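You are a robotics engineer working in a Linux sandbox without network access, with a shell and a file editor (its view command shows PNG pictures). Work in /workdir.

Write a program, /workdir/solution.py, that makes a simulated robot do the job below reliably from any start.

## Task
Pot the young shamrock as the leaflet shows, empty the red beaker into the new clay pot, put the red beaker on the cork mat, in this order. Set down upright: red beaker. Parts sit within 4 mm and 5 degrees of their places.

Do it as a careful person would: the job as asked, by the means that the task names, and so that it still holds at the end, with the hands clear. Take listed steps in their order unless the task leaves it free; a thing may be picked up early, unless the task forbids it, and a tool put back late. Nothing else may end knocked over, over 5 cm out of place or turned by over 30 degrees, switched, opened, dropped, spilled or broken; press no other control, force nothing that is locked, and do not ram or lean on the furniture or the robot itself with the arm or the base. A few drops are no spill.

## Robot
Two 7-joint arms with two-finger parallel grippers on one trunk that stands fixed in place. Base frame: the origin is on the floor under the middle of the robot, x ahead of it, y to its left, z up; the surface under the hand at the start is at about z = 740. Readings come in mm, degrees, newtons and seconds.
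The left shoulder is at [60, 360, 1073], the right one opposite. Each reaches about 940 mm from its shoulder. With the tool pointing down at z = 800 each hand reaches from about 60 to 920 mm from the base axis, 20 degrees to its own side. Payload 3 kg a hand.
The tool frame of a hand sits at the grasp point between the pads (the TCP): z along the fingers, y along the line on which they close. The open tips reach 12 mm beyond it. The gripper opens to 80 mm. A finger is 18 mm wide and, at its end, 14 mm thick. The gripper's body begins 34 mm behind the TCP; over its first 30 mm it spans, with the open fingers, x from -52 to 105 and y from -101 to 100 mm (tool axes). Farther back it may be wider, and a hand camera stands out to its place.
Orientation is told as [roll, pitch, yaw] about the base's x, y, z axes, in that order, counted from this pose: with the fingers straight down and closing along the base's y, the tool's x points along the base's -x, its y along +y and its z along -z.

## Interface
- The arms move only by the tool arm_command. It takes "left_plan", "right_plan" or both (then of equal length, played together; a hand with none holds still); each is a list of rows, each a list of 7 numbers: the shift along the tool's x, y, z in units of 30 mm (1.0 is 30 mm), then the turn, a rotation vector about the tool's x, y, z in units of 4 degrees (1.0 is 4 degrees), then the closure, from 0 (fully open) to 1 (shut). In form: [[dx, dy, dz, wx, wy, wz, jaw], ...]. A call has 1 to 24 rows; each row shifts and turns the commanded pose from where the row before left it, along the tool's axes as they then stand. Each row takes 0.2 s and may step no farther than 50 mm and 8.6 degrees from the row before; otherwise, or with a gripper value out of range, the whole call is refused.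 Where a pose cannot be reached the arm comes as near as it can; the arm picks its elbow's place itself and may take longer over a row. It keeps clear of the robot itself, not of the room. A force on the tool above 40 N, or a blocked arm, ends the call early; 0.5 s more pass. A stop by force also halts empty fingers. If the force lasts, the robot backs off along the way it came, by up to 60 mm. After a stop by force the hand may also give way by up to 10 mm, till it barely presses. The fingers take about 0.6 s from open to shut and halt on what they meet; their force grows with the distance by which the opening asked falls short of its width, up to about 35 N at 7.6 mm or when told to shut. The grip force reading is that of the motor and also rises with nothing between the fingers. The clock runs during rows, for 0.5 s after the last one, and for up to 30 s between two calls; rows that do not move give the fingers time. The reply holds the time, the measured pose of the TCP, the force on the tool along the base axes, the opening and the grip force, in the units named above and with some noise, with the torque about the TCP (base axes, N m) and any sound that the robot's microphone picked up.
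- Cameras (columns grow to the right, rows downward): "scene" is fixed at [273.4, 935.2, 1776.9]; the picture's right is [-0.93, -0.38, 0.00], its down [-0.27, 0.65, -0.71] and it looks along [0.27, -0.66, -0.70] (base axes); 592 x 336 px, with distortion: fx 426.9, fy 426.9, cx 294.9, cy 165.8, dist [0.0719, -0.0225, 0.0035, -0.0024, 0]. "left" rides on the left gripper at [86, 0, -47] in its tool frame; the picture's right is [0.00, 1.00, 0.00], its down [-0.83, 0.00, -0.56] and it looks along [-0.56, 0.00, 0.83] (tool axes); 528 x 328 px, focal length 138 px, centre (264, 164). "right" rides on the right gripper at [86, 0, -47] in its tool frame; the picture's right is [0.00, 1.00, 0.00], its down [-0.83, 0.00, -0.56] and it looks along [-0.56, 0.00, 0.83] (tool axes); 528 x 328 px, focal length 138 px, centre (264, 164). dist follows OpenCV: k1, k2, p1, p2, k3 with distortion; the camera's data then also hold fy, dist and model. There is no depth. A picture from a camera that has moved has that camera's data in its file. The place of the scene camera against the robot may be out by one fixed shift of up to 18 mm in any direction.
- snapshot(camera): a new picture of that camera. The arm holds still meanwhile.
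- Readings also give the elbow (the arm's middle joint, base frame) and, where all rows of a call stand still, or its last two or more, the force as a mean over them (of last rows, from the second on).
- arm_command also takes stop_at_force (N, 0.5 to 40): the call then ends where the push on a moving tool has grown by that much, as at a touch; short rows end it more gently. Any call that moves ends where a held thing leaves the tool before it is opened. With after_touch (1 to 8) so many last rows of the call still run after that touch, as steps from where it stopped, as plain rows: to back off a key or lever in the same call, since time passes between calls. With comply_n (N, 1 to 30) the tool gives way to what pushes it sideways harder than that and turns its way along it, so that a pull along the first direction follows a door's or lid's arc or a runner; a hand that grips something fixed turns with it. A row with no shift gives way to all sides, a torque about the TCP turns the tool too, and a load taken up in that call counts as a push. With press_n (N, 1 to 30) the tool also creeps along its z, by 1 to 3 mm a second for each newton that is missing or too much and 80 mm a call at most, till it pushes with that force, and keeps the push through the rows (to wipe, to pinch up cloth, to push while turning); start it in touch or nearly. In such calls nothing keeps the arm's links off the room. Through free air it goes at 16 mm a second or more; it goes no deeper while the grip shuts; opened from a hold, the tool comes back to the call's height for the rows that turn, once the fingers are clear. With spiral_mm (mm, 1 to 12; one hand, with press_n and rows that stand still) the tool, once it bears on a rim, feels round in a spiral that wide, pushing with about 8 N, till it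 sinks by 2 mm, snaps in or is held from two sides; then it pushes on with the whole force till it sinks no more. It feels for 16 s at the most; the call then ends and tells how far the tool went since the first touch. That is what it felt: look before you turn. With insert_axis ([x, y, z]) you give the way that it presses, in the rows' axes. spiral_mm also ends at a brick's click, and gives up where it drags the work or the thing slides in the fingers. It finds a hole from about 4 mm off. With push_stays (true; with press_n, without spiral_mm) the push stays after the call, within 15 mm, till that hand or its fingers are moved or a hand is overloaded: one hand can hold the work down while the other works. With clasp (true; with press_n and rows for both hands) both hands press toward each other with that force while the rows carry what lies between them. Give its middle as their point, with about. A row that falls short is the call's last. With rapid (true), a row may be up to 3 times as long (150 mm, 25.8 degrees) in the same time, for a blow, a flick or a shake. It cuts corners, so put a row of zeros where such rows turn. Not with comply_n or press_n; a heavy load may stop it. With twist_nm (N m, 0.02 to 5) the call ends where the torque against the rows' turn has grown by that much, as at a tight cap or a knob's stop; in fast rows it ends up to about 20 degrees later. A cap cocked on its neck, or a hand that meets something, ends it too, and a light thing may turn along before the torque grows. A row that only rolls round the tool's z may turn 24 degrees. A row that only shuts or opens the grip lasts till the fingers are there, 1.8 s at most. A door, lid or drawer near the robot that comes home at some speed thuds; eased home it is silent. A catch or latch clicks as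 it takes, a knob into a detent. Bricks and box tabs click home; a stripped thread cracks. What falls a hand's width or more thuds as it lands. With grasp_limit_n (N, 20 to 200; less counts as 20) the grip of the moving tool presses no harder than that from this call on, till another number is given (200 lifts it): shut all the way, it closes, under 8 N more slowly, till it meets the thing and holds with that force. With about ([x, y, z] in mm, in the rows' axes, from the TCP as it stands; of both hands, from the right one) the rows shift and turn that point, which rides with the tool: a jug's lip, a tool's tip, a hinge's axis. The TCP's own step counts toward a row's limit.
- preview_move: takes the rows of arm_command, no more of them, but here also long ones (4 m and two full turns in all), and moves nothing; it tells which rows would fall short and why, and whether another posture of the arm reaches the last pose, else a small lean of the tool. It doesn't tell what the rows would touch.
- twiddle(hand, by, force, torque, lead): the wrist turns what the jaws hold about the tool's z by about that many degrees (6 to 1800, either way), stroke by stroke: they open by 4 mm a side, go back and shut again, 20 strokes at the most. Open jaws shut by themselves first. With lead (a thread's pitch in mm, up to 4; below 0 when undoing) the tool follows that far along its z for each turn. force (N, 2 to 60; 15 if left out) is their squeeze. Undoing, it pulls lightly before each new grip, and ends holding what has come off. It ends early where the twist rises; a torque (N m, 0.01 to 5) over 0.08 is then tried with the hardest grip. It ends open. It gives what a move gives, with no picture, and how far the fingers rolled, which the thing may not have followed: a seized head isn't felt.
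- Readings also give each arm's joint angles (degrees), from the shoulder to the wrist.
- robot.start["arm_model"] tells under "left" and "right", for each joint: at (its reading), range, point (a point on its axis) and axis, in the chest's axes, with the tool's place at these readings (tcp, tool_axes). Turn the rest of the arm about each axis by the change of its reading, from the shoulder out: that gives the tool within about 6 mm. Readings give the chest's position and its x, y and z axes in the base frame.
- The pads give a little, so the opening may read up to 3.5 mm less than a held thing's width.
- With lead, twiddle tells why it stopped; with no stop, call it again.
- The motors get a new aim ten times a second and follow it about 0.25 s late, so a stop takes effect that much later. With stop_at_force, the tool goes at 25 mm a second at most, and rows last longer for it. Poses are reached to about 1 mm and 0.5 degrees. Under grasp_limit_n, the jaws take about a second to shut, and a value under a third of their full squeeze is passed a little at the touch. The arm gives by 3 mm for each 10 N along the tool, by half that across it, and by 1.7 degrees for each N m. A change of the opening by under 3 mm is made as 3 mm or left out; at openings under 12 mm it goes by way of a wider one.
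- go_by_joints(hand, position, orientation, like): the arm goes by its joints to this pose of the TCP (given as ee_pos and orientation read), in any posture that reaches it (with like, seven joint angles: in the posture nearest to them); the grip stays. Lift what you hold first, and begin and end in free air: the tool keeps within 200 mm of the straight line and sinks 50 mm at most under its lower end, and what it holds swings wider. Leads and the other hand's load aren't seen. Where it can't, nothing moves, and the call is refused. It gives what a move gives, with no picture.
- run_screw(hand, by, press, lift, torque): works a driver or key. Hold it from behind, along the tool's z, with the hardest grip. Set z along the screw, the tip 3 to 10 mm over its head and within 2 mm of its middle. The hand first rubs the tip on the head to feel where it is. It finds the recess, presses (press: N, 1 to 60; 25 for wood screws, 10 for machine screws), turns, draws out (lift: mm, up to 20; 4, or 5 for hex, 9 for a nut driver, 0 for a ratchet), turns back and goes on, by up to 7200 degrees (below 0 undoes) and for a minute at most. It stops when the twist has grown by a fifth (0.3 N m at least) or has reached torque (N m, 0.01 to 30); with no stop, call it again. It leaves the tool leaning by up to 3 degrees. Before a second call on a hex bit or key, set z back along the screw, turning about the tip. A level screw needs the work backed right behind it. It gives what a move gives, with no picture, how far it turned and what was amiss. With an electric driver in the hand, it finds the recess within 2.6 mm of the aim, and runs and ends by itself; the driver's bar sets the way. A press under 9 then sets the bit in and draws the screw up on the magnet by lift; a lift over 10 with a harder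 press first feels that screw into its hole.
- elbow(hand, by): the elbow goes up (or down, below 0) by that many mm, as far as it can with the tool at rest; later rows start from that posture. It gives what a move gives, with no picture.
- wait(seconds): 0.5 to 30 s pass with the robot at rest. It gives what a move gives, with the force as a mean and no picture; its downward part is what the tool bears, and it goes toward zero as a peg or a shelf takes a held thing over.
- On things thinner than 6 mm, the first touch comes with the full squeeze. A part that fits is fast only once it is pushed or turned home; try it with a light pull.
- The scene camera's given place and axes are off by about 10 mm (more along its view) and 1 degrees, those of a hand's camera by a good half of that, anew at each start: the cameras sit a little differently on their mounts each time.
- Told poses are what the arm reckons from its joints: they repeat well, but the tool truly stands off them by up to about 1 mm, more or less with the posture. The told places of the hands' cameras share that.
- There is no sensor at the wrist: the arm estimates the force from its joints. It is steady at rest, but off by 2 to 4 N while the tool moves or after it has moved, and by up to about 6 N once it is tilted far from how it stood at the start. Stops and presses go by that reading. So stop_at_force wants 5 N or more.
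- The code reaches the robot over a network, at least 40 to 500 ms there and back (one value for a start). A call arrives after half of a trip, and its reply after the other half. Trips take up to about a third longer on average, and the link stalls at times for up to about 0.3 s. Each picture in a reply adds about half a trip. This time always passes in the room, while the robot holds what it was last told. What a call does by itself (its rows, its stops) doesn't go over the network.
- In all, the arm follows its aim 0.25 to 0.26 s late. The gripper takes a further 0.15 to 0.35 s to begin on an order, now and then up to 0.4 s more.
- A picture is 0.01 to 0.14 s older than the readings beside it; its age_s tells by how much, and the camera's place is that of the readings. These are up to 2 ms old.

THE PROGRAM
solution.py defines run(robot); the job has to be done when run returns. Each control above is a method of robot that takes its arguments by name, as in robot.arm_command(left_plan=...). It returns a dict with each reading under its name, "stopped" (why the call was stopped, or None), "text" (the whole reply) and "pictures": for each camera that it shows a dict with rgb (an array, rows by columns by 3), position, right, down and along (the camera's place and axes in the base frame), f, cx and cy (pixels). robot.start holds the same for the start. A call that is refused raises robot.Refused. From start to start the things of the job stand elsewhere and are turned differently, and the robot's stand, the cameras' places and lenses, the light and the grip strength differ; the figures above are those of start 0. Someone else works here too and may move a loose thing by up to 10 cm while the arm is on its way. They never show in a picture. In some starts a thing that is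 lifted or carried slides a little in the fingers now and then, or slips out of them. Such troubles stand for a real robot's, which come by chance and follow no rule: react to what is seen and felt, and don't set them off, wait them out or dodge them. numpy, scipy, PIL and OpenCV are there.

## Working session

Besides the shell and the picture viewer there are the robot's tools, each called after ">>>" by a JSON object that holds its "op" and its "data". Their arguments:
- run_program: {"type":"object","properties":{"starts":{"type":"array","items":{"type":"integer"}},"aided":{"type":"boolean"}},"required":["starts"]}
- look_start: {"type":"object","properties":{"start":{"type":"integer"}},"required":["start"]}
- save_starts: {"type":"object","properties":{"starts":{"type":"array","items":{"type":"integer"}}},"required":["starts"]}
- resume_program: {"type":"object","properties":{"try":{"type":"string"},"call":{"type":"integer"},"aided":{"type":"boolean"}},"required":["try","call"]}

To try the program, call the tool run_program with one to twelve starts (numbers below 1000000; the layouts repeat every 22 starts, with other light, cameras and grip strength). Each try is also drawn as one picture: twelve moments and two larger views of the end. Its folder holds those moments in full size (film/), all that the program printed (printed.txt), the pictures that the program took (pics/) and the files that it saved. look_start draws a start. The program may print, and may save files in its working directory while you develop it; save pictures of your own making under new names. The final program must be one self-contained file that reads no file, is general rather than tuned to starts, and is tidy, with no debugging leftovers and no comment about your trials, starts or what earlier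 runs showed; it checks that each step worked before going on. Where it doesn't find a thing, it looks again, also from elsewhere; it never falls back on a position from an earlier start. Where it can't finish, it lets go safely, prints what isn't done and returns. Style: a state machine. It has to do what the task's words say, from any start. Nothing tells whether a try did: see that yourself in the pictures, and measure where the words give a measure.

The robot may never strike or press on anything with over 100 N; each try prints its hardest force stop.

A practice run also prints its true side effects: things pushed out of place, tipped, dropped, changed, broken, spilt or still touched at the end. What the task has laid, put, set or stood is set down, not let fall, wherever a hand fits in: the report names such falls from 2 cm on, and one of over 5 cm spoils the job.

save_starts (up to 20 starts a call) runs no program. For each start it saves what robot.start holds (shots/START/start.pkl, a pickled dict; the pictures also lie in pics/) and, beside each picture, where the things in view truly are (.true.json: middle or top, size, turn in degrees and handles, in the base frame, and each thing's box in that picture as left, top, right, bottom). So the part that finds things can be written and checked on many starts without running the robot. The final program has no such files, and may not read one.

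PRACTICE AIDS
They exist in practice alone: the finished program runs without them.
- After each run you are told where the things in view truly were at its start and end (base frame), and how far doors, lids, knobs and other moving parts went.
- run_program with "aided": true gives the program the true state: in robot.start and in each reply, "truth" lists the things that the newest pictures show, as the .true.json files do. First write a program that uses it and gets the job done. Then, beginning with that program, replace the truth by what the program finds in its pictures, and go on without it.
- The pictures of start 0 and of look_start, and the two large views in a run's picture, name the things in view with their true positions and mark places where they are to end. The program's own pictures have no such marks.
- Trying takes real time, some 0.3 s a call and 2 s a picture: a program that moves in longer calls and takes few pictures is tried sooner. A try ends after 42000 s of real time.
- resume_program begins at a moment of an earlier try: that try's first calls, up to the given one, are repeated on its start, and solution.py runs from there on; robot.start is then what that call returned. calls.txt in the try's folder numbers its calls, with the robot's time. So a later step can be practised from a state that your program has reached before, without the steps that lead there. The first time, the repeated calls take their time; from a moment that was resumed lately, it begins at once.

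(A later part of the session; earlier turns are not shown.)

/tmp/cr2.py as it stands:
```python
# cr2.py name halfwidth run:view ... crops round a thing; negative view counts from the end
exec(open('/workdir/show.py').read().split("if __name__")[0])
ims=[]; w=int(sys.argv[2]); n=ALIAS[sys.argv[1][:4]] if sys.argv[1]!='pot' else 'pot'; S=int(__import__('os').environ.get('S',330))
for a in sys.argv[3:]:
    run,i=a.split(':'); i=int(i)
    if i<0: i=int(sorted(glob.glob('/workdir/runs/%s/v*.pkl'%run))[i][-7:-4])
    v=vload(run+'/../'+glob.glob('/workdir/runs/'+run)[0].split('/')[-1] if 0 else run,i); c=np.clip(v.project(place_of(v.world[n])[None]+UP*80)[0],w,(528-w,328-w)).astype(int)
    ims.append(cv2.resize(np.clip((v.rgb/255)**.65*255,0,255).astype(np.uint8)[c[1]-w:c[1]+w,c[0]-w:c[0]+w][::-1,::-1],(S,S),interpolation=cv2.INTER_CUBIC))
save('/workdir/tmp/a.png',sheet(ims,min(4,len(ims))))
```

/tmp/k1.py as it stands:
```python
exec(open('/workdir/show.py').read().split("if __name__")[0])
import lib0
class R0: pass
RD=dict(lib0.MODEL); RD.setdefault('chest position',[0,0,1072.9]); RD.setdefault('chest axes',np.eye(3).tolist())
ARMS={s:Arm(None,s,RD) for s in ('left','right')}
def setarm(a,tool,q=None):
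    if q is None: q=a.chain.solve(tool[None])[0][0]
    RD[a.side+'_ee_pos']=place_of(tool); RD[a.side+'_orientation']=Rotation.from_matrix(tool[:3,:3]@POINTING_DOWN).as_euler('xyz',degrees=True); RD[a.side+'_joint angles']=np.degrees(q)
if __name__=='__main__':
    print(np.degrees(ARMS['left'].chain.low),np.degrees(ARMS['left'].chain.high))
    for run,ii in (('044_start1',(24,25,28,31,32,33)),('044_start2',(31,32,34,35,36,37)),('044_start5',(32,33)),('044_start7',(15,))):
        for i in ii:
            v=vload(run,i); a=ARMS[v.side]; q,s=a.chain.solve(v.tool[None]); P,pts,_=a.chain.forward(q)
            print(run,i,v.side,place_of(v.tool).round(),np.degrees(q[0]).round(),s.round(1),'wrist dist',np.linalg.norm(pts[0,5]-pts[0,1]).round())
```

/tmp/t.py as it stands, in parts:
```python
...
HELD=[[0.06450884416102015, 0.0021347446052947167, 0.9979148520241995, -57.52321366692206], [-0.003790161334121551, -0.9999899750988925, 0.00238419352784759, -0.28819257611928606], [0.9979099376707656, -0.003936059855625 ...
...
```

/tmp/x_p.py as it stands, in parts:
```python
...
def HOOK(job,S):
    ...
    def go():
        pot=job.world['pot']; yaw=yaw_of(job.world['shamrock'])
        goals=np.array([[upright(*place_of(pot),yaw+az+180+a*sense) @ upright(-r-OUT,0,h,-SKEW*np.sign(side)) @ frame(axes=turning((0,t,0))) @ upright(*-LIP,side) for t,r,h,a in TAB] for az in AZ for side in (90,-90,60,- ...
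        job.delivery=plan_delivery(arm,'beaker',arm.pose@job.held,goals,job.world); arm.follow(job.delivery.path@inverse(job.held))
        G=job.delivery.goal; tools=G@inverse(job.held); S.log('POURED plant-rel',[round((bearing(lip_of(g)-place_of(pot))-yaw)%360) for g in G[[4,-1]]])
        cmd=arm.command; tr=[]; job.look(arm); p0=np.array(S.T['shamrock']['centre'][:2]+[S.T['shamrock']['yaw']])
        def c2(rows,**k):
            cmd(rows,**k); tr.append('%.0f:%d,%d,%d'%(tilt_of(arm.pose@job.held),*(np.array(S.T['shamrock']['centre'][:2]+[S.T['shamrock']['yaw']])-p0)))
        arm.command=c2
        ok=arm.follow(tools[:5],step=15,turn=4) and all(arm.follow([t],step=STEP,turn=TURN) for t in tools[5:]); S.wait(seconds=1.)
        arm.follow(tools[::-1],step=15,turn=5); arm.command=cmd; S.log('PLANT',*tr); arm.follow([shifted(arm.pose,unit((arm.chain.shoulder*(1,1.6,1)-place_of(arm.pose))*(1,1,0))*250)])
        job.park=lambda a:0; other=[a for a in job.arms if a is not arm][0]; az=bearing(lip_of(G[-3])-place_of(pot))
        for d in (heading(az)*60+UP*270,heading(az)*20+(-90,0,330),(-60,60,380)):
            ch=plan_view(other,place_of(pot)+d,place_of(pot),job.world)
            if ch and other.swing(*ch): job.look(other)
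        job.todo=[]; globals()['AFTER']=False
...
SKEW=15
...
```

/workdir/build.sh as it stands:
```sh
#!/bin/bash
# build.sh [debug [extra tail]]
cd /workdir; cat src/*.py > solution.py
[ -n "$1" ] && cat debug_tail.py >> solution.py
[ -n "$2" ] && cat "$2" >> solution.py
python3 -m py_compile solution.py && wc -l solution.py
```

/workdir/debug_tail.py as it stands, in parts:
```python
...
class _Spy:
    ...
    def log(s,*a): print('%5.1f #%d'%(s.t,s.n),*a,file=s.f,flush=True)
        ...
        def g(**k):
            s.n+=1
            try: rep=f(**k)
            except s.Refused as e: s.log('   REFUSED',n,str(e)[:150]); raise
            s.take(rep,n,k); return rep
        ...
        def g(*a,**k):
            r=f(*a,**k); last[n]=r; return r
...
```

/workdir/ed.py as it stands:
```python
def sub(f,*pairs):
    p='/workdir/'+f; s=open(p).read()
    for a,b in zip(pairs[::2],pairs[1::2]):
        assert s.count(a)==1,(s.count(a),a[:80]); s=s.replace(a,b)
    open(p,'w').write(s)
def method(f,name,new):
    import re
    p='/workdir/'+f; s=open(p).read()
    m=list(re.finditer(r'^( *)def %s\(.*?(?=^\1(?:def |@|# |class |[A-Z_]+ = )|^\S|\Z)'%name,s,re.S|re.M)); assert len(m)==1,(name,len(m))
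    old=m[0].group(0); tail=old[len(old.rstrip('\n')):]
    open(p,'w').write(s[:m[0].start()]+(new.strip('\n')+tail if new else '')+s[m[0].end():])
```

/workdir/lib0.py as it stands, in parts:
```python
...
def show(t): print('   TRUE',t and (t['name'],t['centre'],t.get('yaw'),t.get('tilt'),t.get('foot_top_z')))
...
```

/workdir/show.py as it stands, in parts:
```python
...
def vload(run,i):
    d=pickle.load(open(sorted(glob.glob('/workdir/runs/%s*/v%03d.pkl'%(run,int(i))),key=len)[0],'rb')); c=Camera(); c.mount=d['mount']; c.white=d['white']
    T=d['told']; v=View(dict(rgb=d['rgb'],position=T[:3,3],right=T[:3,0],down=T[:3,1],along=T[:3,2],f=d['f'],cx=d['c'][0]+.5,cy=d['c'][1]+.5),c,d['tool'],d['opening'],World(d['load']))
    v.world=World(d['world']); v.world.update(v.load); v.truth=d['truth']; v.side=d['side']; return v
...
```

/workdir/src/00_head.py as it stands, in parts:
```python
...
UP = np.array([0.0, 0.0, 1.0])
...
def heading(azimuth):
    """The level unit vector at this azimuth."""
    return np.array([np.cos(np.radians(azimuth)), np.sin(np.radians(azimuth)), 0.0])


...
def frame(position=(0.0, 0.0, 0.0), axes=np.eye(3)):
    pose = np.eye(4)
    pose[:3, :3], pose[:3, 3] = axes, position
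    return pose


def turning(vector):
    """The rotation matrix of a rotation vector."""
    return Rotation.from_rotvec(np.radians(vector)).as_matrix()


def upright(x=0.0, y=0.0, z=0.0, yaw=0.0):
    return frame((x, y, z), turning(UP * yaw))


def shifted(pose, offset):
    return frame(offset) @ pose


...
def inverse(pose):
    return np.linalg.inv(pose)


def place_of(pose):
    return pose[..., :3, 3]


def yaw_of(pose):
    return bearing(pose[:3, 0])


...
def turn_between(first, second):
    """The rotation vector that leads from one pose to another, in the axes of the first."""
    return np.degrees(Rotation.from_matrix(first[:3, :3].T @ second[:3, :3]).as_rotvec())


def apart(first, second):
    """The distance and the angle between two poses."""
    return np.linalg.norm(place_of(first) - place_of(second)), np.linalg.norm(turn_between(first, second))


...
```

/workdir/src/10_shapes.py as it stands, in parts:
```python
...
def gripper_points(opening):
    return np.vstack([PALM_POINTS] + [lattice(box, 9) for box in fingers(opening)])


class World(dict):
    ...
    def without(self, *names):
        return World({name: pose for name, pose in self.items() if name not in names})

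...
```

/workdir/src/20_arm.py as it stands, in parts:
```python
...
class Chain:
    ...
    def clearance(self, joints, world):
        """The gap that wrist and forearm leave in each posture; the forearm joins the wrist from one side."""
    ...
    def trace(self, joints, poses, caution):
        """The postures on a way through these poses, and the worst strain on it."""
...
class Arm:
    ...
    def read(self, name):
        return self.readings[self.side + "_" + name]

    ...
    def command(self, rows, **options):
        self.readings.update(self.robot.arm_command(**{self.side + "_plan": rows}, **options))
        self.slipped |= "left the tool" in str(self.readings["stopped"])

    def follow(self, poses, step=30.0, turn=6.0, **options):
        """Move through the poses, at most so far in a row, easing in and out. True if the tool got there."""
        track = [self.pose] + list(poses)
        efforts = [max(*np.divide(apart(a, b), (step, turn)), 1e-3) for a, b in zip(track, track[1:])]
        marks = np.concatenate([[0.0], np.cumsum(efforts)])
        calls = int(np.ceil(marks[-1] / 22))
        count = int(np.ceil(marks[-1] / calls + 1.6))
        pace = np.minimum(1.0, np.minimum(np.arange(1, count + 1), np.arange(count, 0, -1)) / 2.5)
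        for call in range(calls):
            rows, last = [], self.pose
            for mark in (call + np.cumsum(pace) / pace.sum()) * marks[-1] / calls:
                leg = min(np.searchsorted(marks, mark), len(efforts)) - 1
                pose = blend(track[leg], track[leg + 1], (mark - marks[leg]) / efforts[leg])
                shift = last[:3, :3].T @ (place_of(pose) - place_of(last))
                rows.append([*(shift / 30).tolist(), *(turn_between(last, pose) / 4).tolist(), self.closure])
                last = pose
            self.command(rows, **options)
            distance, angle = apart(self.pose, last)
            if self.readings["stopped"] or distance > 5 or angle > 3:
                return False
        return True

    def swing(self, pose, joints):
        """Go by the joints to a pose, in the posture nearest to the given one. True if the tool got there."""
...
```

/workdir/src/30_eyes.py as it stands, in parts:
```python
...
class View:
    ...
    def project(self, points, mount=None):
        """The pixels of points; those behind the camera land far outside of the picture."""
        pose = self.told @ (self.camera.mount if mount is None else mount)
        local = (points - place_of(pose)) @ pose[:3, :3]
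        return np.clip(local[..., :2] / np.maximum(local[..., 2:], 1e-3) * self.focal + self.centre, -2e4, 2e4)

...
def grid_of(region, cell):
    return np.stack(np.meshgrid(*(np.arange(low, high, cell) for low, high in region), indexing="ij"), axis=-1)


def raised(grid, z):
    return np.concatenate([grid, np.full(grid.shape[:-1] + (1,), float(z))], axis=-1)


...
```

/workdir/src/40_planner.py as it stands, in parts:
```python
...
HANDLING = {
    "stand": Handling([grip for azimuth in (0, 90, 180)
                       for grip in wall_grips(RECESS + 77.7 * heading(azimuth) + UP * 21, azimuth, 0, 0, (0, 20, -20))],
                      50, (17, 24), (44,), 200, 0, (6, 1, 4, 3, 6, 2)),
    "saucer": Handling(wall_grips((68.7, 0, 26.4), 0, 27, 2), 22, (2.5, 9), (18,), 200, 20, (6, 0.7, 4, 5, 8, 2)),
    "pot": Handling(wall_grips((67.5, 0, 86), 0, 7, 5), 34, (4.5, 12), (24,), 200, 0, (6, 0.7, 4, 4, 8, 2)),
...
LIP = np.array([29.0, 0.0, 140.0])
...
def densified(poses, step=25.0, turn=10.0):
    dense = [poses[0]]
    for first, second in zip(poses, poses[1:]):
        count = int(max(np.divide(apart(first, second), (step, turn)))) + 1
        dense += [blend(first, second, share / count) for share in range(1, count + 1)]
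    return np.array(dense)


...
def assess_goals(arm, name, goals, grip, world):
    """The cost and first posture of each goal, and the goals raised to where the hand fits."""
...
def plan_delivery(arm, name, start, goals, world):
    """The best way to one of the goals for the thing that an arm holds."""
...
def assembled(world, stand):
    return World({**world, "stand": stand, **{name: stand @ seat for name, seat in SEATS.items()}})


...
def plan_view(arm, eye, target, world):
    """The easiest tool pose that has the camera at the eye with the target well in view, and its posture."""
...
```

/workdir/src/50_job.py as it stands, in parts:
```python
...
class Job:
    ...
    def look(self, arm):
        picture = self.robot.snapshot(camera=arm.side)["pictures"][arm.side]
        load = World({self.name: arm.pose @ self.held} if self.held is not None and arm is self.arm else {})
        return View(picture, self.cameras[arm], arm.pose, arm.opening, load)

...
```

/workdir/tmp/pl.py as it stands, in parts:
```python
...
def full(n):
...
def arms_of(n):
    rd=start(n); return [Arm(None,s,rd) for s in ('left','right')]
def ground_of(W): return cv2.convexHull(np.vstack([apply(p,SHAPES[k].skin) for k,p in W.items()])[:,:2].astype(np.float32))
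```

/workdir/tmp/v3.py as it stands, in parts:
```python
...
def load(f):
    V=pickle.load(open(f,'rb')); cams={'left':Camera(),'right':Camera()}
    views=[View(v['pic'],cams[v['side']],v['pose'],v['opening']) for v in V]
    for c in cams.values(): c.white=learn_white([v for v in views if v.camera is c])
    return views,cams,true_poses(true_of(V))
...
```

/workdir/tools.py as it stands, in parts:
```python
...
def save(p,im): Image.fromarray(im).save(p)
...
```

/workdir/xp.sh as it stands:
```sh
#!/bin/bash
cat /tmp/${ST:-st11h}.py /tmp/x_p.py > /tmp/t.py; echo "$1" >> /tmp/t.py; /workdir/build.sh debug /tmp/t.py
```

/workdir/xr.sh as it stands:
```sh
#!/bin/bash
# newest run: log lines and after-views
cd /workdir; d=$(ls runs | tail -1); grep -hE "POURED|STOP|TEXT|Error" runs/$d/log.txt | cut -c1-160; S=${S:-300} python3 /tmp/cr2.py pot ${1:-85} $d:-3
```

View /workdir/tmp/a.png

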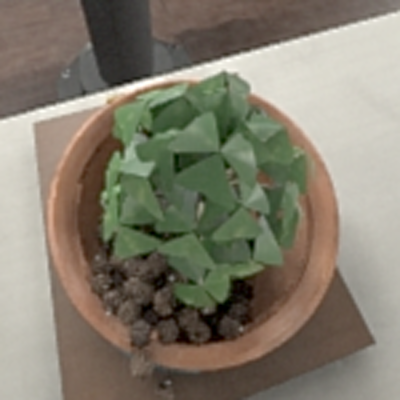

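```bash
cd /workdir; cat > /tmp/p4.py <<'E'
exec(open('/tmp/pl.py').read())
grip=HANDLING['beaker'].grips[0].tool
def P(pot,t,r,h,side,skew): return pot@upright(-r,0,h,-skew*np.sign(side))@frame(axes=turning((0,t,0)))@upright(*-LIP,side)
for n in map(int,sys.argv[1:]):
    W=full(n); arms=arms_of(n); G=ground_of(W)
    D=assembled(W,W['stand']).without('beaker'); pot=frame(place_of(D['pot'])); print(n,place_of(pot)[:2].round())
    arm=arms[1]; arm.closure=1
    for side,skew in ((-90,15),(-75,15),(-60,15),(-45,17),(-30,22),(30,22),(45,17),(60,15),(90,15)):
        s=''
        for t,r,h in ((108,61,101),(124,61,110),(142,61,128)):
            goals=np.array([[P(pot@upright(yaw=az+180),t,r,h,side,skew)]*2 for az in range(0,360,10)])
            c,q,_=assess_goals(arm,'beaker',goals,grip,D)
            s+=' '+''.join('.' if not np.isfinite(x) else '+' if y[4]>.8 else '-' if y[4]<-.8 else 'o' for x,y in zip(c,q))
        print('%4d'%side,s)
E
python3 /tmp/p4.py 5 8
```

```text
5 [841. -78.]
 -90  ..................--------...+++.... ...................-------...+++.... ...................-------...++++...
 -75  ...................--------..+++.... ...................---------.++++... ....................--------..++++..
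 -60  ...................---------..++.... ....................---------..++o.. .....................--------..++++.
 -45  ..................oo-------...++.... ....................--------....++.. ............................--...+++
 -30  ..................oooo--..oooooo.... ....................oo....oo---ooo.. o.........................o.......++
  30  .........oooo+++++ooooo............. .......ooo+++++++ooo................ ....o--...++++++++..................
  45  .........--..+++++++ooo............. .......--...++++++++o............... .....---...++++++++.................
  60  ........---...++++o+++.............. .......---..+++++++++............... ......----.+++++++++................
  90  .........---.........++............. ........----.....+++++.............. ........---...++++++++..............
8 [660. -74.]
 -90  +...............-----------..+++++++ +...............-----------..+++++++ ++..............-----------..+++++++
 -75  ++..............oo---------..+++++++ ++..............oo----------..++++++ +++..............-----------..++++++
 -60  +++............oooo---------..++++++ ++++............ooo----------..+++++ +++++.............o-----------.+++++
 -45  ++oo..........oooooo--------...+++++ ++++++..........ooooo---------..++++ +++++++...........ooo----------.++++
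 -30  ++oooo....oooooooooooo-----.....++++ +++++ooooo...ooooooooo-----.......++ +++++++++.........oooo---....---.+++
  30  oooo------....++++++oooo.....ooo.... oo------....++++++++oooooo......oooo -------...++++++++++oooo.........---
  45  ..oo-------...++++++++o............. ----------..+++++++++ooooo.......... --------...++++++++++ooo...........-
  60  ....--------........................ ..----------..+++++++++ooo.......... .--------....++++++++++oo...........
  90  .....--------..+.................... .....--------..+.....+++++.......... ....------......++++++++++..........
```

```bash
cd /workdir && cat >> /tmp/x_p.py <<'E'
def low(r=61,a=0,dz=0): return [(0,104,250,-a),(30,94,226,-a),(60,78,172,-a),(85,r+3,114,-a),(102,r,96+dz,-a),(111,r,97+dz,-a),(117,r,100+dz,-.5*a),(123,r,105+dz,0),(129,r,112+dz,.5*a),(135,r,119+dz,a),(144,r,128+dz,a)]
E
sed -i 's/all(arm.follow(\[t\],step=STEP,turn=TURN) for t in tools\[5:\])/arm.follow(tools[5:],step=STEP,turn=TURN)/; s/for sense in (1,-1)/for sense in (-np.sign(side),)/' /tmp/x_p.py
cat > /tmp/p5.py <<'E'
__name__='x'
exec(open('/tmp/k1.py').read())
run,i=sys.argv[1:3]
v=vload(run,i); d=pickle.load(open(sorted(glob.glob('runs/%s/v%03d.pkl'%(run,int(i))))[0],'rb')); a=ARMS[v.side]; setarm(a,v.tool,d['joints']); a.closure=1.0
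exec(open('/tmp/x_p.py').read()); yaw=yaw_of(v.world['shamrock']); s=''
for A in (20,30):
  s+='\n%d'%A
  for az in range(0,360,10):
    ok=[side for side in (90,-90,75,-75,60,-60) if plan_delivery(a,'beaker',v.load['beaker'],np.array([[upright(*place_of(v.world['pot']),yaw+az+180-x*np.sign(side))@upright(-r,0,h,-13*np.sign(side))@frame(axes=turning((0,t,0)))@upright(*-LIP,side) for t,r,h,x in low(a=A)]]),v.world)]
    if ok: s+=' %d:%s'%(az,ok)
print(s)
E
python3 /tmp/p5.py 052_start8 118
```

```text
20 270:[-90, -75] 280:[-90, -75, -60] 290:[-90, -75, -60] 300:[-90, -75, -60] 310:[-90, -75, -60] 320:[-75]
30 280:[-90, -75] 290:[-90, -75, -60] 300:[-90, -75, -60] 310:[-75, -60] 320:[-60]
```

```bash
cd /workdir && ST=st8h ./xp.sh "AZ=(290,); TAB=low(a=30); SKEW=13; TURN=2.5; STEP=8"
```

```text
1656 solution.py
```

>>> {"op": "resume_program", "data": {"try": "052_start8", "call": 346}}

```text
start 8: the program ran to its end; ended at 565 s after 16 calls; force stops 0; side effects: rp beaker is still touched; something was spilt; picture: runs/061_start8/film.png
truly, at the start (base frame, mm): wooden pot stand middle [644.0, -73.0, 750.0], turned -92.0 degrees; yellow name label middle [609.0, -264.0, 769.0], turned -98.0 degrees; glazed saucer middle [855.0, 298.0, 753.0], turned -52.0 degrees; new clay pot middle [633.0, 181.0, 783.0], turned 176.0 degrees; drainage disc middle [805.0, 76.0, 746.0], turned 131.0 degrees; coir disc middle [857.0, -25.0, 747.0], turned -115.0 degrees; young shamrock middle [901.0, -130.0, 763.0], turned -116.0 degrees; red beaker middle [705.0, -257.0, 810.0], turned -72.0 degrees; cork mat top [732.0, -480.0, 745.0], turned -73.0 degrees; little label block middle [609.0, -264.0, 750.0], turned -98.0 degrees
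truly, at the end (base frame, mm): wooden pot stand middle [644.0, -73.0, 750.0], turned -92.0 degrees; yellow name label middle [556.0, -71.0, 769.0], turned -92.0 degrees; glazed saucer middle [659.0, -74.0, 759.0], turned -111.0 degrees; new clay pot middle [657.0, -70.0, 795.0], turned 173.0 degrees; young shamrock middle [658.0, -68.0, 807.0], turned 42.0 degrees; red beaker middle [517.0, -305.0, 931.0], turned -71.0 degrees; cork mat top [732.0, -480.0, 745.0], turned -73.0 degrees; third young leaf tuft middle [635.0, -79.0, 882.0], turned to 0.0 degrees (shut -45.0, open 60.0); second young leaf tuft middle [640.0, -48.0, 878.0], turned to -0.6 degrees (shut -45.0, open 60.0); little label block middle [609.0, -264.0, 750.0], turned -98.0 degrees; fourth young leaf tuft middle [661.0, -94.0, 879.0], turned to -0.1 degrees (shut -45.0, open 60.0); first young leaf tuft middle [673.0, -43.0, 874.0], turned to -0.5 degrees (shut -45.0, open 60.0); fifth young leaf tuft middle [684.0, -74.0, 878.0], turned to -0.6 degrees (shut -45.0, open 60.0); cork mat middle [732.0, -480.0, 743.0], turned -73.0 degrees
truly, parts that move: fifth young leaf tuft turns from -45 (shut) to 60 (open) degrees: -0.5 at the start, -1.5 to -0.5 on the way, -0.6 at the end; fourth young leaf tuft turns from -45 (shut) to 60 (open) degrees: -0.1 at the start, -0.1 to -0.1 on the way, -0.1 at the end; third young leaf tuft turns from -45 (shut) to 60 (open) degrees: 0 at the start, 0 to 0 on the way, 0 at the end; first young leaf tuft turns from -45 (shut) to 60 (open) degrees: -0.6 at the start, -0.6 to -0.5 on the way, -0.5 at the end; second young leaf tuft turns from -45 (shut) to 60 (open) degrees: -0.6 at the start, -0.6 to -0.6 on the way, -0.6 at the end
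```

```bash
cd /workdir && S=400 ./xr.sh 75
```

```text
527.0 #1 POURED plant-rel [261, 321]
```

View /workdir/tmp/a.png

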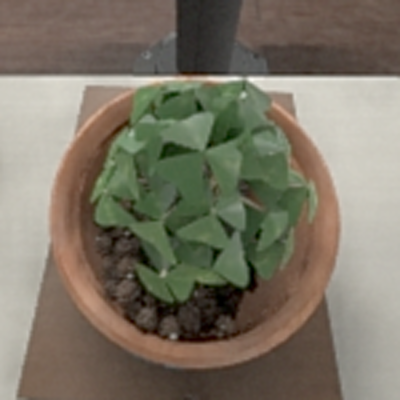

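```bash
cd /workdir && cat > /tmp/top.py <<'E'
# top.py run : the after-views laid flat on the stand's top, x up
exec(open('/workdir/show.py').read().split("if __name__")[0])
run=sys.argv[1]; ims=[]
for f in sorted(glob.glob('/workdir/runs/%s/v*.pkl'%run))[-3:]:
    v=vload(run,f[-7:-4]); c=place_of(v.world['pot']); g=raised(grid_of([(c[0]-190,c[0]+190),(c[1]-190,c[1]+190)],1.0),755)
    ims.append(cv2.remap(np.clip((v.rgb/255)**.65*255,0,255).astype(np.uint8),v.project(g).astype(np.float32),None,cv2.INTER_CUBIC)[::-1,::-1])
save('/workdir/tmp/a.png',np.hstack(ims))
E
python3 /tmp/top.py 061_start8
```

```text
(no output)
```

View /workdir/tmp/a.png

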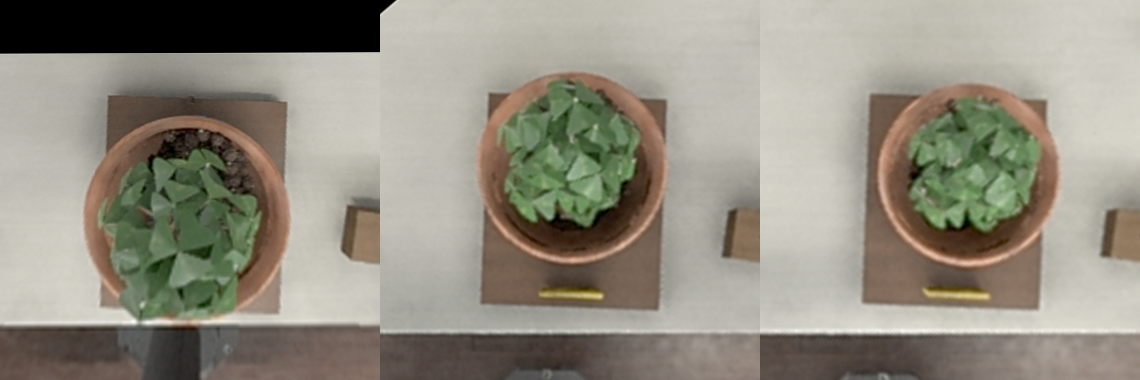

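```bash
cd /workdir && cat > /tmp/x_l.py <<'E'

def HOOK(job,S):
    job.name='beaker'; job.held=np.array(HELD); job.arm.closure=1.0; arm=job.arm
    def go():
        def P(t,s,z,roll=0,yaw=0,dx=0): return upright(*(np.array([770,-440,740+z])+s*heading(62)),152) @ frame((dx,0,0),turning((0,t,0))) @ frame(axes=turning((yaw,0,0)))@ upright(*-LIP,-75+roll)@inverse(job.held)
        lead=[P(0,0,260),P(30,0,220),P(60,0,150),P(85,0,85),P(100,0,62)]
        if not arm.follow(lead,step=20,turn=5): S.log('Error lead'); return
        N=int(46/RATE); T=[P(100+i*RATE,i*RATE*7,62,*SHAKE(i)) for i in range(1,N+1)]
        for k in range(0,N,24):
            rows=[]; last=arm.pose
            for p in T[k:k+24]:
                rows.append([*(last[:3,:3].T@place_of(p-last)/30).tolist(),*(turn_between(last,p)/4).tolist(),1.0]); last=p
            arm.command(rows); S.log('POURED',np.round(apart(arm.pose,last),1))
        arm.follow([shifted(arm.pose,UP*150),shifted(arm.pose,(-250,-250,200))])
        job.park=lambda a:0; other=[a for a in job.arms if a is not arm][0]
        for d in ((760,-230,1060),(720,-200,1100),(680,-150,1120)):
            ch=plan_view(other,np.array(d,float),np.array([820,-280,740.]),job.world)
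            if ch and other.swing(*ch): job.look(other); break
        job.todo=[]; globals()['AFTER']=False
    job.survey=go
RATE=1; SHAKE=lambda i:(0,0,0)
E
cat > xl.sh <<'E'
#!/bin/bash
cat /tmp/st8h.py /tmp/x_l.py > /tmp/t.py; echo "$1" >> /tmp/t.py; /workdir/build.sh debug /tmp/t.py
E
chmod +x xl.sh; cat > /tmp/line.py <<'E'
exec(open('/workdir/show.py').read().split("if __name__")[0])
ims=[]
for run in sys.argv[1:]:
    f=sorted(glob.glob('/workdir/runs/%s*/v*.pkl'%run))[-1]; v=vload(run,f[-7:-4]); g=grid_of([(-40,130),(-30,400)],.5)
    X=np.array([770,-440,744])+g[...,:1]*heading(152)+g[...,1:]*heading(62)
    im=np.ascontiguousarray(cv2.remap(np.clip((v.rgb/255)**.8*255,0,255).astype(np.uint8),v.project(X).astype(np.float32),None,cv2.INTER_CUBIC)[::-1])
    for t in range(100,150,5): cv2.putText(im,str(t),(int(((t-100)*7+30)*2)-12,im.shape[0]-62),0,.4,(255,0,0),1)
    ims.append(im)
save('/workdir/tmp/a.png',np.vstack(ims))
E
cat > /tmp/p6.py <<'E'
__name__='x'
exec(open('/tmp/k1.py').read())
v=vload('052_start8',118); d=pickle.load(open('runs/052_start8/v118.pkl','rb')); a=ARMS[v.side]; setarm(a,v.tool,d['joints']); a.closure=1.0; held=inverse(v.tool)@v.load['beaker']
def P(t,s,z,roll=0,yaw=0,dx=0): return upright(*(np.array([770,-440,740+z])+s*heading(62)),152) @ frame((dx,0,0),turning((0,t,0))) @ frame(axes=turning((yaw,0,0)))@ upright(*-LIP,-75+roll)@inverse(held)
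T=densified([a.pose,P(0,0,260),P(30,0,220),P(60,0,150),P(85,0,85),P(100,0,62)]+[P(100+i,7*i,62) for i in range(46)])
q,s=a.chain.trace(a.joints,T,.1); W=v.world.without('beaker'); print(s,q is not None and a.chain.clearance(q,W).min(),W.clearance(T,gripper_points(58)).min())
E
python3 /tmp/p6.py; ./xl.sh ""
```

```text
1.1481649790942394 25.0 13.149001075728645
1652 solution.py
```

>>> {"op": "resume_program", "data": {"try": "052_start8", "call": 346}}

```text
start 8: the program ran to its end; ended at 553 s after 7 calls; force stops 0; side effects: rp beaker tipped; spilled 78 ml or g; rp beaker is still touched; something was spilt; picture: runs/062_start8/film.png
truly, at the start (base frame, mm): wooden pot stand middle [644.0, -73.0, 750.0], turned -92.0 degrees; yellow name label middle [609.0, -264.0, 769.0], turned -98.0 degrees; glazed saucer middle [855.0, 298.0, 753.0], turned -52.0 degrees; new clay pot middle [633.0, 181.0, 783.0], turned 176.0 degrees; drainage disc middle [805.0, 76.0, 746.0], turned 131.0 degrees; coir disc middle [857.0, -25.0, 747.0], turned -115.0 degrees; young shamrock middle [901.0, -130.0, 763.0], turned -116.0 degrees; red beaker middle [705.0, -257.0, 810.0], turned -72.0 degrees; cork mat top [732.0, -480.0, 745.0], turned -73.0 degrees; little label block middle [609.0, -264.0, 750.0], turned -98.0 degrees
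truly, at the end (base frame, mm): wooden pot stand middle [644.0, -73.0, 750.0], turned -92.0 degrees; yellow name label middle [556.0, -71.0, 769.0], turned -92.0 degrees; glazed saucer middle [659.0, -74.0, 759.0], turned -111.0 degrees; new clay pot middle [657.0, -70.0, 795.0], turned 173.0 degrees; coir disc middle [656.0, -75.0, 777.0], turned 1.0 degrees; young shamrock middle [659.0, -69.0, 807.0], turned 42.0 degrees; red beaker middle [685.0, -412.0, 1078.0], turned -177.0 degrees; cork mat top [732.0, -480.0, 745.0], turned -73.0 degrees; fourth young leaf tuft middle [662.0, -95.0, 880.0], turned to -0.1 degrees (shut -45.0, open 60.0); fifth young leaf tuft middle [685.0, -75.0, 878.0], turned to -0.5 degrees (shut -45.0, open 60.0); third young leaf tuft middle [636.0, -80.0, 882.0], turned to 0.0 degrees (shut -45.0, open 60.0); first young leaf tuft middle [675.0, -44.0, 874.0], turned to -0.6 degrees (shut -45.0, open 60.0); second young leaf tuft middle [641.0, -49.0, 878.0], turned to -0.6 degrees (shut -45.0, open 60.0); little label block middle [609.0, -264.0, 750.0], turned -98.0 degrees; cork mat middle [732.0, -480.0, 743.0], turned -73.0 degrees; leaflet middle [1070.0, -76.0, 873.0], turned -93.0 degrees
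truly, parts that move: fifth young leaf tuft turns from -45 (shut) to 60 (open) degrees: -0.5 at the start, -0.5 to -0.5 on the way, -0.5 at the end; fourth young leaf tuft turns from -45 (shut) to 60 (open) degrees: -0.1 at the start, -0.1 to -0.1 on the way, -0.1 at the end; third young leaf tuft turns from -45 (shut) to 60 (open) degrees: 0 at the start, 0 to 0 on the way, 0 at the end; first young leaf tuft turns from -45 (shut) to 60 (open) degrees: -0.6 at the start, -0.6 to -0.6 on the way, -0.6 at the end; second young leaf tuft turns from -45 (shut) to 60 (open) degrees: -0.6 at the start, -0.6 to -0.6 on the way, -0.6 at the end
```

```bash
cd /workdir && grep -hE "POURED|STOP|TEXT|Error" runs/062*/log.txt | cut -c1-120; python3 /tmp/line.py 062
```

```text
539.9 #3 POURED [2.  0.3]
544.8 #4 POURED [0.8 0.3]
```

View /workdir/tmp/a.png

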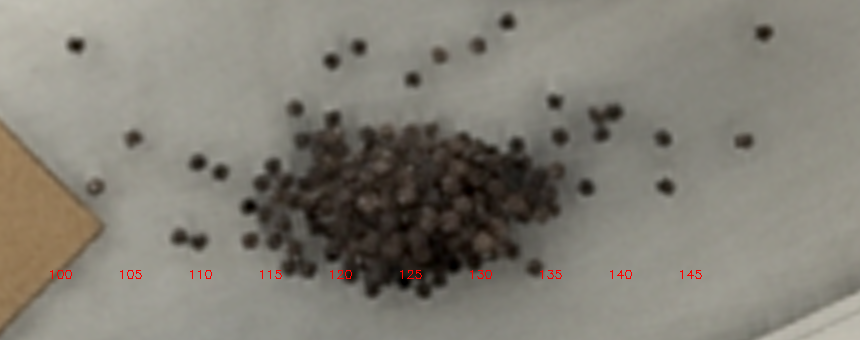

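```bash
cd /workdir; ./xl.sh "RATE=.5; SHAKE=lambda i:(0,0,4*(-1)**i*(i%24>0))"
```

```text
1652 solution.py
```

>>> {"op": "resume_program", "data": {"try": "052_start8", "call": 346}}

```text
start 8: the program ran to its end; ended at 563 s after 9 calls; force stops 0; side effects: rp beaker tipped; spilled 78 ml or g; rp beaker is still touched; something was spilt; picture: runs/063_start8/film.png
truly, at the start (base frame, mm): wooden pot stand middle [644.0, -73.0, 750.0], turned -92.0 degrees; yellow name label middle [609.0, -264.0, 769.0], turned -98.0 degrees; glazed saucer middle [855.0, 298.0, 753.0], turned -52.0 degrees; new clay pot middle [633.0, 181.0, 783.0], turned 176.0 degrees; drainage disc middle [805.0, 76.0, 746.0], turned 131.0 degrees; coir disc middle [857.0, -25.0, 747.0], turned -115.0 degrees; young shamrock middle [901.0, -130.0, 763.0], turned -116.0 degrees; red beaker middle [705.0, -257.0, 810.0], turned -72.0 degrees; cork mat top [732.0, -480.0, 745.0], turned -73.0 degrees; little label block middle [609.0, -264.0, 750.0], turned -98.0 degrees
truly, at the end (base frame, mm): wooden pot stand middle [644.0, -73.0, 750.0], turned -92.0 degrees; yellow name label middle [556.0, -71.0, 769.0], turned -92.0 degrees; glazed saucer middle [659.0, -74.0, 759.0], turned -111.0 degrees; new clay pot middle [657.0, -70.0, 795.0], turned 173.0 degrees; coir disc middle [656.0, -75.0, 777.0], turned 1.0 degrees; young shamrock middle [659.0, -69.0, 807.0], turned 42.0 degrees; red beaker middle [681.0, -413.0, 1076.0], turned -177.0 degrees; cork mat top [732.0, -480.0, 745.0], turned -73.0 degrees; fourth young leaf tuft middle [662.0, -95.0, 880.0], turned to -0.1 degrees (shut -45.0, open 60.0); fifth young leaf tuft middle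 [685.0, -75.0, 878.0], turned to -0.5 degrees (shut -45.0, open 60.0); third young leaf tuft middle [636.0, -80.0, 882.0], turned to 0.0 degrees (shut -45.0, open 60.0); first young leaf tuft middle [675.0, -44.0, 874.0], turned to -0.6 degrees (shut -45.0, open 60.0); second young leaf tuft middle [641.0, -49.0, 878.0], turned to -0.6 degrees (shut -45.0, open 60.0); little label block middle [609.0, -264.0, 750.0], turned -98.0 degrees; cork mat middle [732.0, -480.0, 743.0], turned -73.0 degrees; leaflet middle [1070.0, -76.0, 873.0], turned -93.0 degrees
truly, parts that move: fifth young leaf tuft turns from -45 (shut) to 60 (open) degrees: -0.5 at the start, -0.5 to -0.5 on the way, -0.5 at the end; fourth young leaf tuft turns from -45 (shut) to 60 (open) degrees: -0.1 at the start, -0.1 to -0.1 on the way, -0.1 at the end; third young leaf tuft turns from -45 (shut) to 60 (open) degrees: 0 at the start, 0 to 0 on the way, 0 at the end; first young leaf tuft turns from -45 (shut) to 60 (open) degrees: -0.6 at the start, -0.6 to -0.6 on the way, -0.6 at the end; second young leaf tuft turns from -45 (shut) to 60 (open) degrees: -0.6 at the start, -0.6 to -0.6 on the way, -0.6 at the end
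```

```bash
cd /workdir && ./xl.sh "RATE=.5; SHAKE=lambda i:(0,3*(-1)**i*(i%24>0),0)"
```

```text
1652 solution.py
```

>>> {"op": "resume_program", "data": {"try": "052_start8", "call": 346}}

```text
start 8: the program ran to its end; ended at 564 s after 9 calls; force stops 0; side effects: rp beaker tipped; spilled 77 ml or g; rp beaker is still touched; something was spilt; picture: runs/064_start8/film.png
truly, at the start (base frame, mm): wooden pot stand middle [644.0, -73.0, 750.0], turned -92.0 degrees; yellow name label middle [609.0, -264.0, 769.0], turned -98.0 degrees; glazed saucer middle [855.0, 298.0, 753.0], turned -52.0 degrees; new clay pot middle [633.0, 181.0, 783.0], turned 176.0 degrees; drainage disc middle [805.0, 76.0, 746.0], turned 131.0 degrees; coir disc middle [857.0, -25.0, 747.0], turned -115.0 degrees; young shamrock middle [901.0, -130.0, 763.0], turned -116.0 degrees; red beaker middle [705.0, -257.0, 810.0], turned -72.0 degrees; cork mat top [732.0, -480.0, 745.0], turned -73.0 degrees; little label block middle [609.0, -264.0, 750.0], turned -98.0 degrees
truly, at the end (base frame, mm): wooden pot stand middle [644.0, -73.0, 750.0], turned -92.0 degrees; yellow name label middle [556.0, -71.0, 769.0], turned -92.0 degrees; glazed saucer middle [659.0, -74.0, 759.0], turned -111.0 degrees; new clay pot middle [657.0, -70.0, 795.0], turned 173.0 degrees; coir disc middle [656.0, -75.0, 777.0], turned 1.0 degrees; young shamrock middle [659.0, -69.0, 807.0], turned 42.0 degrees; red beaker middle [682.0, -415.0, 1077.0], turned -177.0 degrees; cork mat top [732.0, -480.0, 745.0], turned -73.0 degrees; fourth young leaf tuft middle [662.0, -95.0, 880.0], turned to -0.1 degrees (shut -45.0, open 60.0); fifth young leaf tuft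 middle [685.0, -75.0, 878.0], turned to -0.5 degrees (shut -45.0, open 60.0); third young leaf tuft middle [636.0, -80.0, 882.0], turned to 0.0 degrees (shut -45.0, open 60.0); first young leaf tuft middle [675.0, -44.0, 874.0], turned to -0.6 degrees (shut -45.0, open 60.0); second young leaf tuft middle [641.0, -49.0, 878.0], turned to -0.6 degrees (shut -45.0, open 60.0); little label block middle [609.0, -264.0, 750.0], turned -98.0 degrees; cork mat middle [732.0, -480.0, 743.0], turned -73.0 degrees; leaflet middle [1070.0, -76.0, 873.0], turned -93.0 degrees
truly, parts that move: fifth young leaf tuft turns from -45 (shut) to 60 (open) degrees: -0.5 at the start, -0.5 to -0.5 on the way, -0.5 at the end; fourth young leaf tuft turns from -45 (shut) to 60 (open) degrees: -0.1 at the start, -0.1 to -0.1 on the way, -0.1 at the end; third young leaf tuft turns from -45 (shut) to 60 (open) degrees: 0 at the start, 0 to 0 on the way, 0 at the end; first young leaf tuft turns from -45 (shut) to 60 (open) degrees: -0.6 at the start, -0.6 to -0.6 on the way, -0.6 at the end; second young leaf tuft turns from -45 (shut) to 60 (open) degrees: -0.6 at the start, -0.6 to -0.6 on the way, -0.6 at the end
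```

```bash
cd /workdir && grep -hE "STOP|TEXT|Error" runs/06[34]*/log.txt | cut -c1-120; python3 /tmp/line.py 063 064
```

```text
(no output)
```

View /workdir/tmp/a.png

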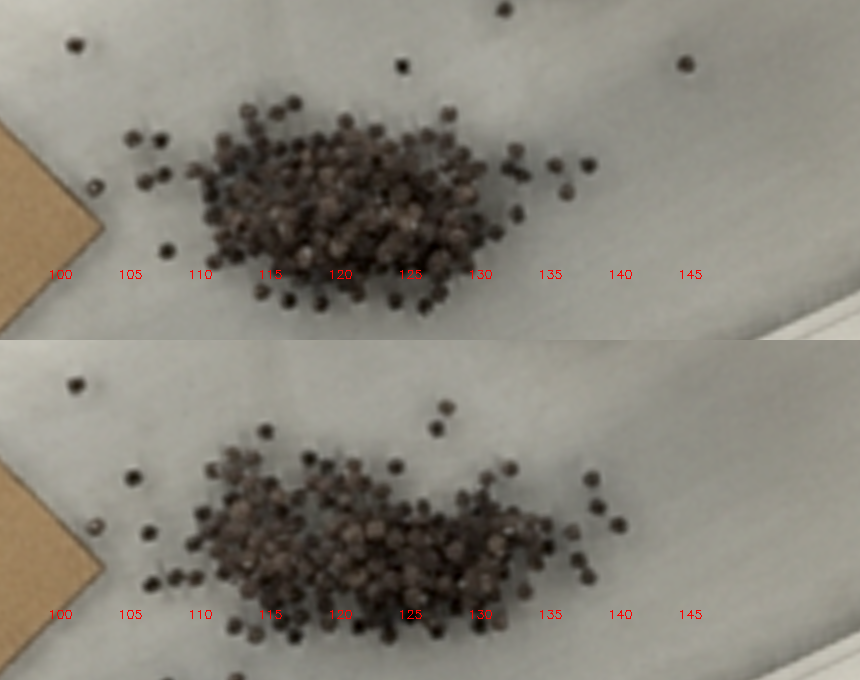

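```bash
cd /workdir; python3 - <<'E'
from ed import *
sub('src/20_arm.py','''    def follow(self, poses, step=30.0, turn=6.0, **options):
        """Move through the poses, at most so far in a row, easing in and out. True if the tool got there."""
''','''    def follow(self, poses, step=30.0, turn=6.0, linger=1e-3, shake=0.0, **options):
        """Move through the poses, easing in and out. True if the tool got there.

        A row goes at most a step and a turn, and each leg lingers for at least so many rows. The tool may shake to
        and fro along its x on the way.
        """
''','(step, turn)), 1e-3)','(step, turn)), linger)','''            for mark in (call + np.cumsum(pace) / pace.sum()) * marks[-1] / calls:
''','''            for row, mark in enumerate((call + np.cumsum(pace) / pace.sum()) * marks[-1] / calls, 1):
''','''/ efforts[leg])
''','''/ efforts[leg])
                pose = pose @ frame((shake * (-1) ** row * (row < count), 0.0, 0.0))
''')
s=open('/tmp/x_p.py').read()
s=s.replace("arm.follow(tools[:5],step=15,turn=4) and arm.follow(tools[5:],step=STEP,turn=TURN)","arm.follow(tools[:4],step=15,turn=4) and arm.follow(tools[4:5],step=5,turn=1.5) and arm.follow(tools[5:],linger=LINGER,shake=SHAKE)")
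s+='''
LINGER=5; SHAKE=4; SKEW=13
def low(r=62,a=30,dz=0,z=(93,95,98,103,111,125),w=(112,126)): return [(0,104,250,-a),(30,94,226,-a),(60,76,168,-a),(80,r+2,122,-a)]+[(t,r,np.interp(t,(100,112,118,124,130,143),z)+dz,np.interp(t,w,(-a,a))) for t in np.arange(100,143,2.5)]
'''
open('/tmp/x_p.py','w').write(s)
E
python3 /tmp/p5.py 052_start8 118; ST=st8h ./xp.sh "AZ=(290,); TAB=low()"
```

```text
20 270:[-90, -75] 280:[-90, -75, -60] 290:[-90, -75, -60] 300:[-90, -75, -60] 310:[-75, -60] 320:[-75]
30 280:[-90, -75] 290:[-90, -75, -60] 300:[-75, -60] 310:[-75, -60] 320:[-60]
1664 solution.py
```

>>> {"op": "resume_program", "data": {"try": "052_start8", "call": 346}}

```text
start 8: the program ran to its end; ended at 578 s after 18 calls; force stops 0; side effects: rp beaker is still touched; picture: runs/065_start8/film.png
truly, at the start (base frame, mm): wooden pot stand middle [644.0, -73.0, 750.0], turned -92.0 degrees; yellow name label middle [609.0, -264.0, 769.0], turned -98.0 degrees; glazed saucer middle [855.0, 298.0, 753.0], turned -52.0 degrees; new clay pot middle [633.0, 181.0, 783.0], turned 176.0 degrees; drainage disc middle [805.0, 76.0, 746.0], turned 131.0 degrees; coir disc middle [857.0, -25.0, 747.0], turned -115.0 degrees; young shamrock middle [901.0, -130.0, 763.0], turned -116.0 degrees; red beaker middle [705.0, -257.0, 810.0], turned -72.0 degrees; cork mat top [732.0, -480.0, 745.0], turned -73.0 degrees; little label block middle [609.0, -264.0, 750.0], turned -98.0 degrees
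truly, at the end (base frame, mm): wooden pot stand middle [644.0, -73.0, 750.0], turned -92.0 degrees; yellow name label middle [556.0, -71.0, 769.0], turned -92.0 degrees; glazed saucer middle [659.0, -74.0, 759.0], turned -111.0 degrees; new clay pot middle [657.0, -70.0, 795.0], turned 173.0 degrees; young shamrock middle [657.0, -69.0, 807.0], turned 42.0 degrees; red beaker middle [517.0, -304.0, 932.0], turned -71.0 degrees; cork mat top [732.0, -480.0, 745.0], turned -73.0 degrees; third young leaf tuft middle [634.0, -80.0, 882.0], turned to -0.1 degrees (shut -45.0, open 60.0); second young leaf tuft middle [638.0, -49.0, 878.0], turned to -0.4 degrees (shut -45.0, open 60.0); little label block middle [609.0, -264.0, 750.0], turned -98.0 degrees; fourth young leaf tuft middle [659.0, -95.0, 879.0], turned to -0.1 degrees (shut -45.0, open 60.0); first young leaf tuft middle [672.0, -44.0, 874.0], turned to -0.2 degrees (shut -45.0, open 60.0); fifth young leaf tuft middle [683.0, -75.0, 878.0], turned to -0.7 degrees (shut -45.0, open 60.0); cork mat middle [732.0, -480.0, 743.0], turned -73.0 degrees
truly, parts that move: fifth young leaf tuft turns from -45 (shut) to 60 (open) degrees: -0.5 at the start, -0.9 to -0.5 on the way, -0.7 at the end; fourth young leaf tuft turns from -45 (shut) to 60 (open) degrees: -0.1 at the start, -0.1 to -0 on the way, -0.1 at the end; third young leaf tuft turns from -45 (shut) to 60 (open) degrees: 0 at the start, -0.1 to 0 on the way, -0.1 at the end; first young leaf tuft turns from -45 (shut) to 60 (open) degrees: -0.6 at the start, -0.6 to -0.2 on the way, -0.2 at the end; second young leaf tuft turns from -45 (shut) to 60 (open) degrees: -0.6 at the start, -0.6 to -0.4 on the way, -0.4 at the end
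```

```bash
cd /workdir && S=330 ./xr.sh 75; cp tmp/a.png tmp/b.png; ST=st8h ./xp.sh "AZ=(302,); TAB=low()"
```

```text
527.1 #1 POURED plant-rel [261, 321]
1664 solution.py
```

>>> {"op": "resume_program", "data": {"try": "052_start8", "call": 346}}

```text
start 8: the program ran to its end; ended at 579 s after 18 calls; force stops 0; side effects: rp beaker is still touched; something was spilt; picture: runs/066_start8/film.png
truly, at the start (base frame, mm): wooden pot stand middle [644.0, -73.0, 750.0], turned -92.0 degrees; yellow name label middle [609.0, -264.0, 769.0], turned -98.0 degrees; glazed saucer middle [855.0, 298.0, 753.0], turned -52.0 degrees; new clay pot middle [633.0, 181.0, 783.0], turned 176.0 degrees; drainage disc middle [805.0, 76.0, 746.0], turned 131.0 degrees; coir disc middle [857.0, -25.0, 747.0], turned -115.0 degrees; young shamrock middle [901.0, -130.0, 763.0], turned -116.0 degrees; red beaker middle [705.0, -257.0, 810.0], turned -72.0 degrees; cork mat top [732.0, -480.0, 745.0], turned -73.0 degrees; little label block middle [609.0, -264.0, 750.0], turned -98.0 degrees
truly, at the end (base frame, mm): wooden pot stand middle [644.0, -73.0, 750.0], turned -92.0 degrees; yellow name label middle [556.0, -71.0, 769.0], turned -92.0 degrees; glazed saucer middle [659.0, -74.0, 759.0], turned -111.0 degrees; new clay pot middle [657.0, -70.0, 795.0], turned 173.0 degrees; coir disc middle [656.0, -75.0, 777.0], turned 1.0 degrees; young shamrock middle [658.0, -69.0, 807.0], turned 42.0 degrees; red beaker middle [539.0, -289.0, 932.0], turned -59.0 degrees; cork mat top [732.0, -480.0, 745.0], turned -73.0 degrees; third young leaf tuft middle [634.0, -80.0, 882.0], turned to -0.1 degrees (shut -45.0, open 60.0); second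 young leaf tuft middle [639.0, -49.0, 878.0], turned to -0.5 degrees (shut -45.0, open 60.0); little label block middle [609.0, -264.0, 750.0], turned -98.0 degrees; fourth young leaf tuft middle [660.0, -95.0, 880.0], turned to -0.1 degrees (shut -45.0, open 60.0); first young leaf tuft middle [673.0, -44.0, 874.0], turned to -0.4 degrees (shut -45.0, open 60.0); fifth young leaf tuft middle [684.0, -75.0, 878.0], turned to -0.7 degrees (shut -45.0, open 60.0); cork mat middle [732.0, -480.0, 743.0], turned -73.0 degrees
truly, parts that move: fifth young leaf tuft turns from -45 (shut) to 60 (open) degrees: -0.5 at the start, -0.8 to -0.5 on the way, -0.7 at the end; fourth young leaf tuft turns from -45 (shut) to 60 (open) degrees: -0.1 at the start, -0.1 to -0.1 on the way, -0.1 at the end; third young leaf tuft turns from -45 (shut) to 60 (open) degrees: 0 at the start, -0.1 to 0 on the way, -0.1 at the end; first young leaf tuft turns from -45 (shut) to 60 (open) degrees: -0.6 at the start, -0.6 to -0.4 on the way, -0.4 at the end; second young leaf tuft turns from -45 (shut) to 60 (open) degrees: -0.6 at the start, -0.6 to -0.5 on the way, -0.5 at the end
```

```bash
cd /workdir && S=330 ./xr.sh 75; python3 -c "
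import cv2,numpy as np
cv2.imwrite('tmp/a.png',np.hstack([cv2.imread('tmp/b.png'),cv2.imread('tmp/a.png')]))"
```

```text
528.0 #1 POURED plant-rel [273, 333]
```

View /workdir/tmp/a.png

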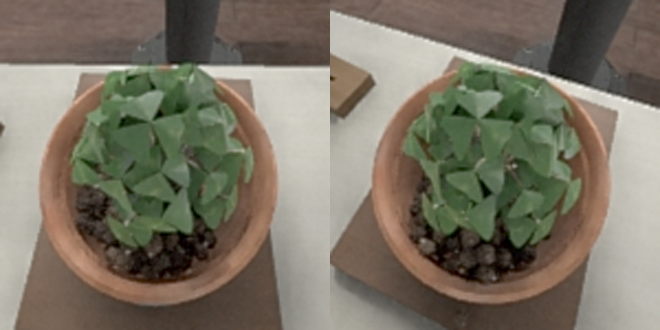

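```bash
cd /workdir && cat >> /tmp/x_p.py <<'E'
def low(r=62,a=60,dz=0,z=(93,95,98,103,111,125),w=(111,124)): return [(0,104,250,-a),(30,94,226,-a),(60,76,168,-a),(80,r+2,122,-a)]+[(t,r,np.interp(t,(100,112,118,124,130,143),z)+dz,np.interp(t,w,(-a,0))) for t in np.arange(100,143,2.5)]
E
sed -i 's/for A in (20,30)/for A in (60,45,-45,-60)/; s/for az in range(0,360,10)/for az in (275,280,342,347)/' /tmp/p5.py; python3 /tmp/p5.py 052_start8 118;  ST=st8h ./xp.sh "AZ=(347,); TAB=low(a=60); SHAKE=5"
```

```text
60 342:[-60] 347:[-60]
45
-45
-60
1665 solution.py
```

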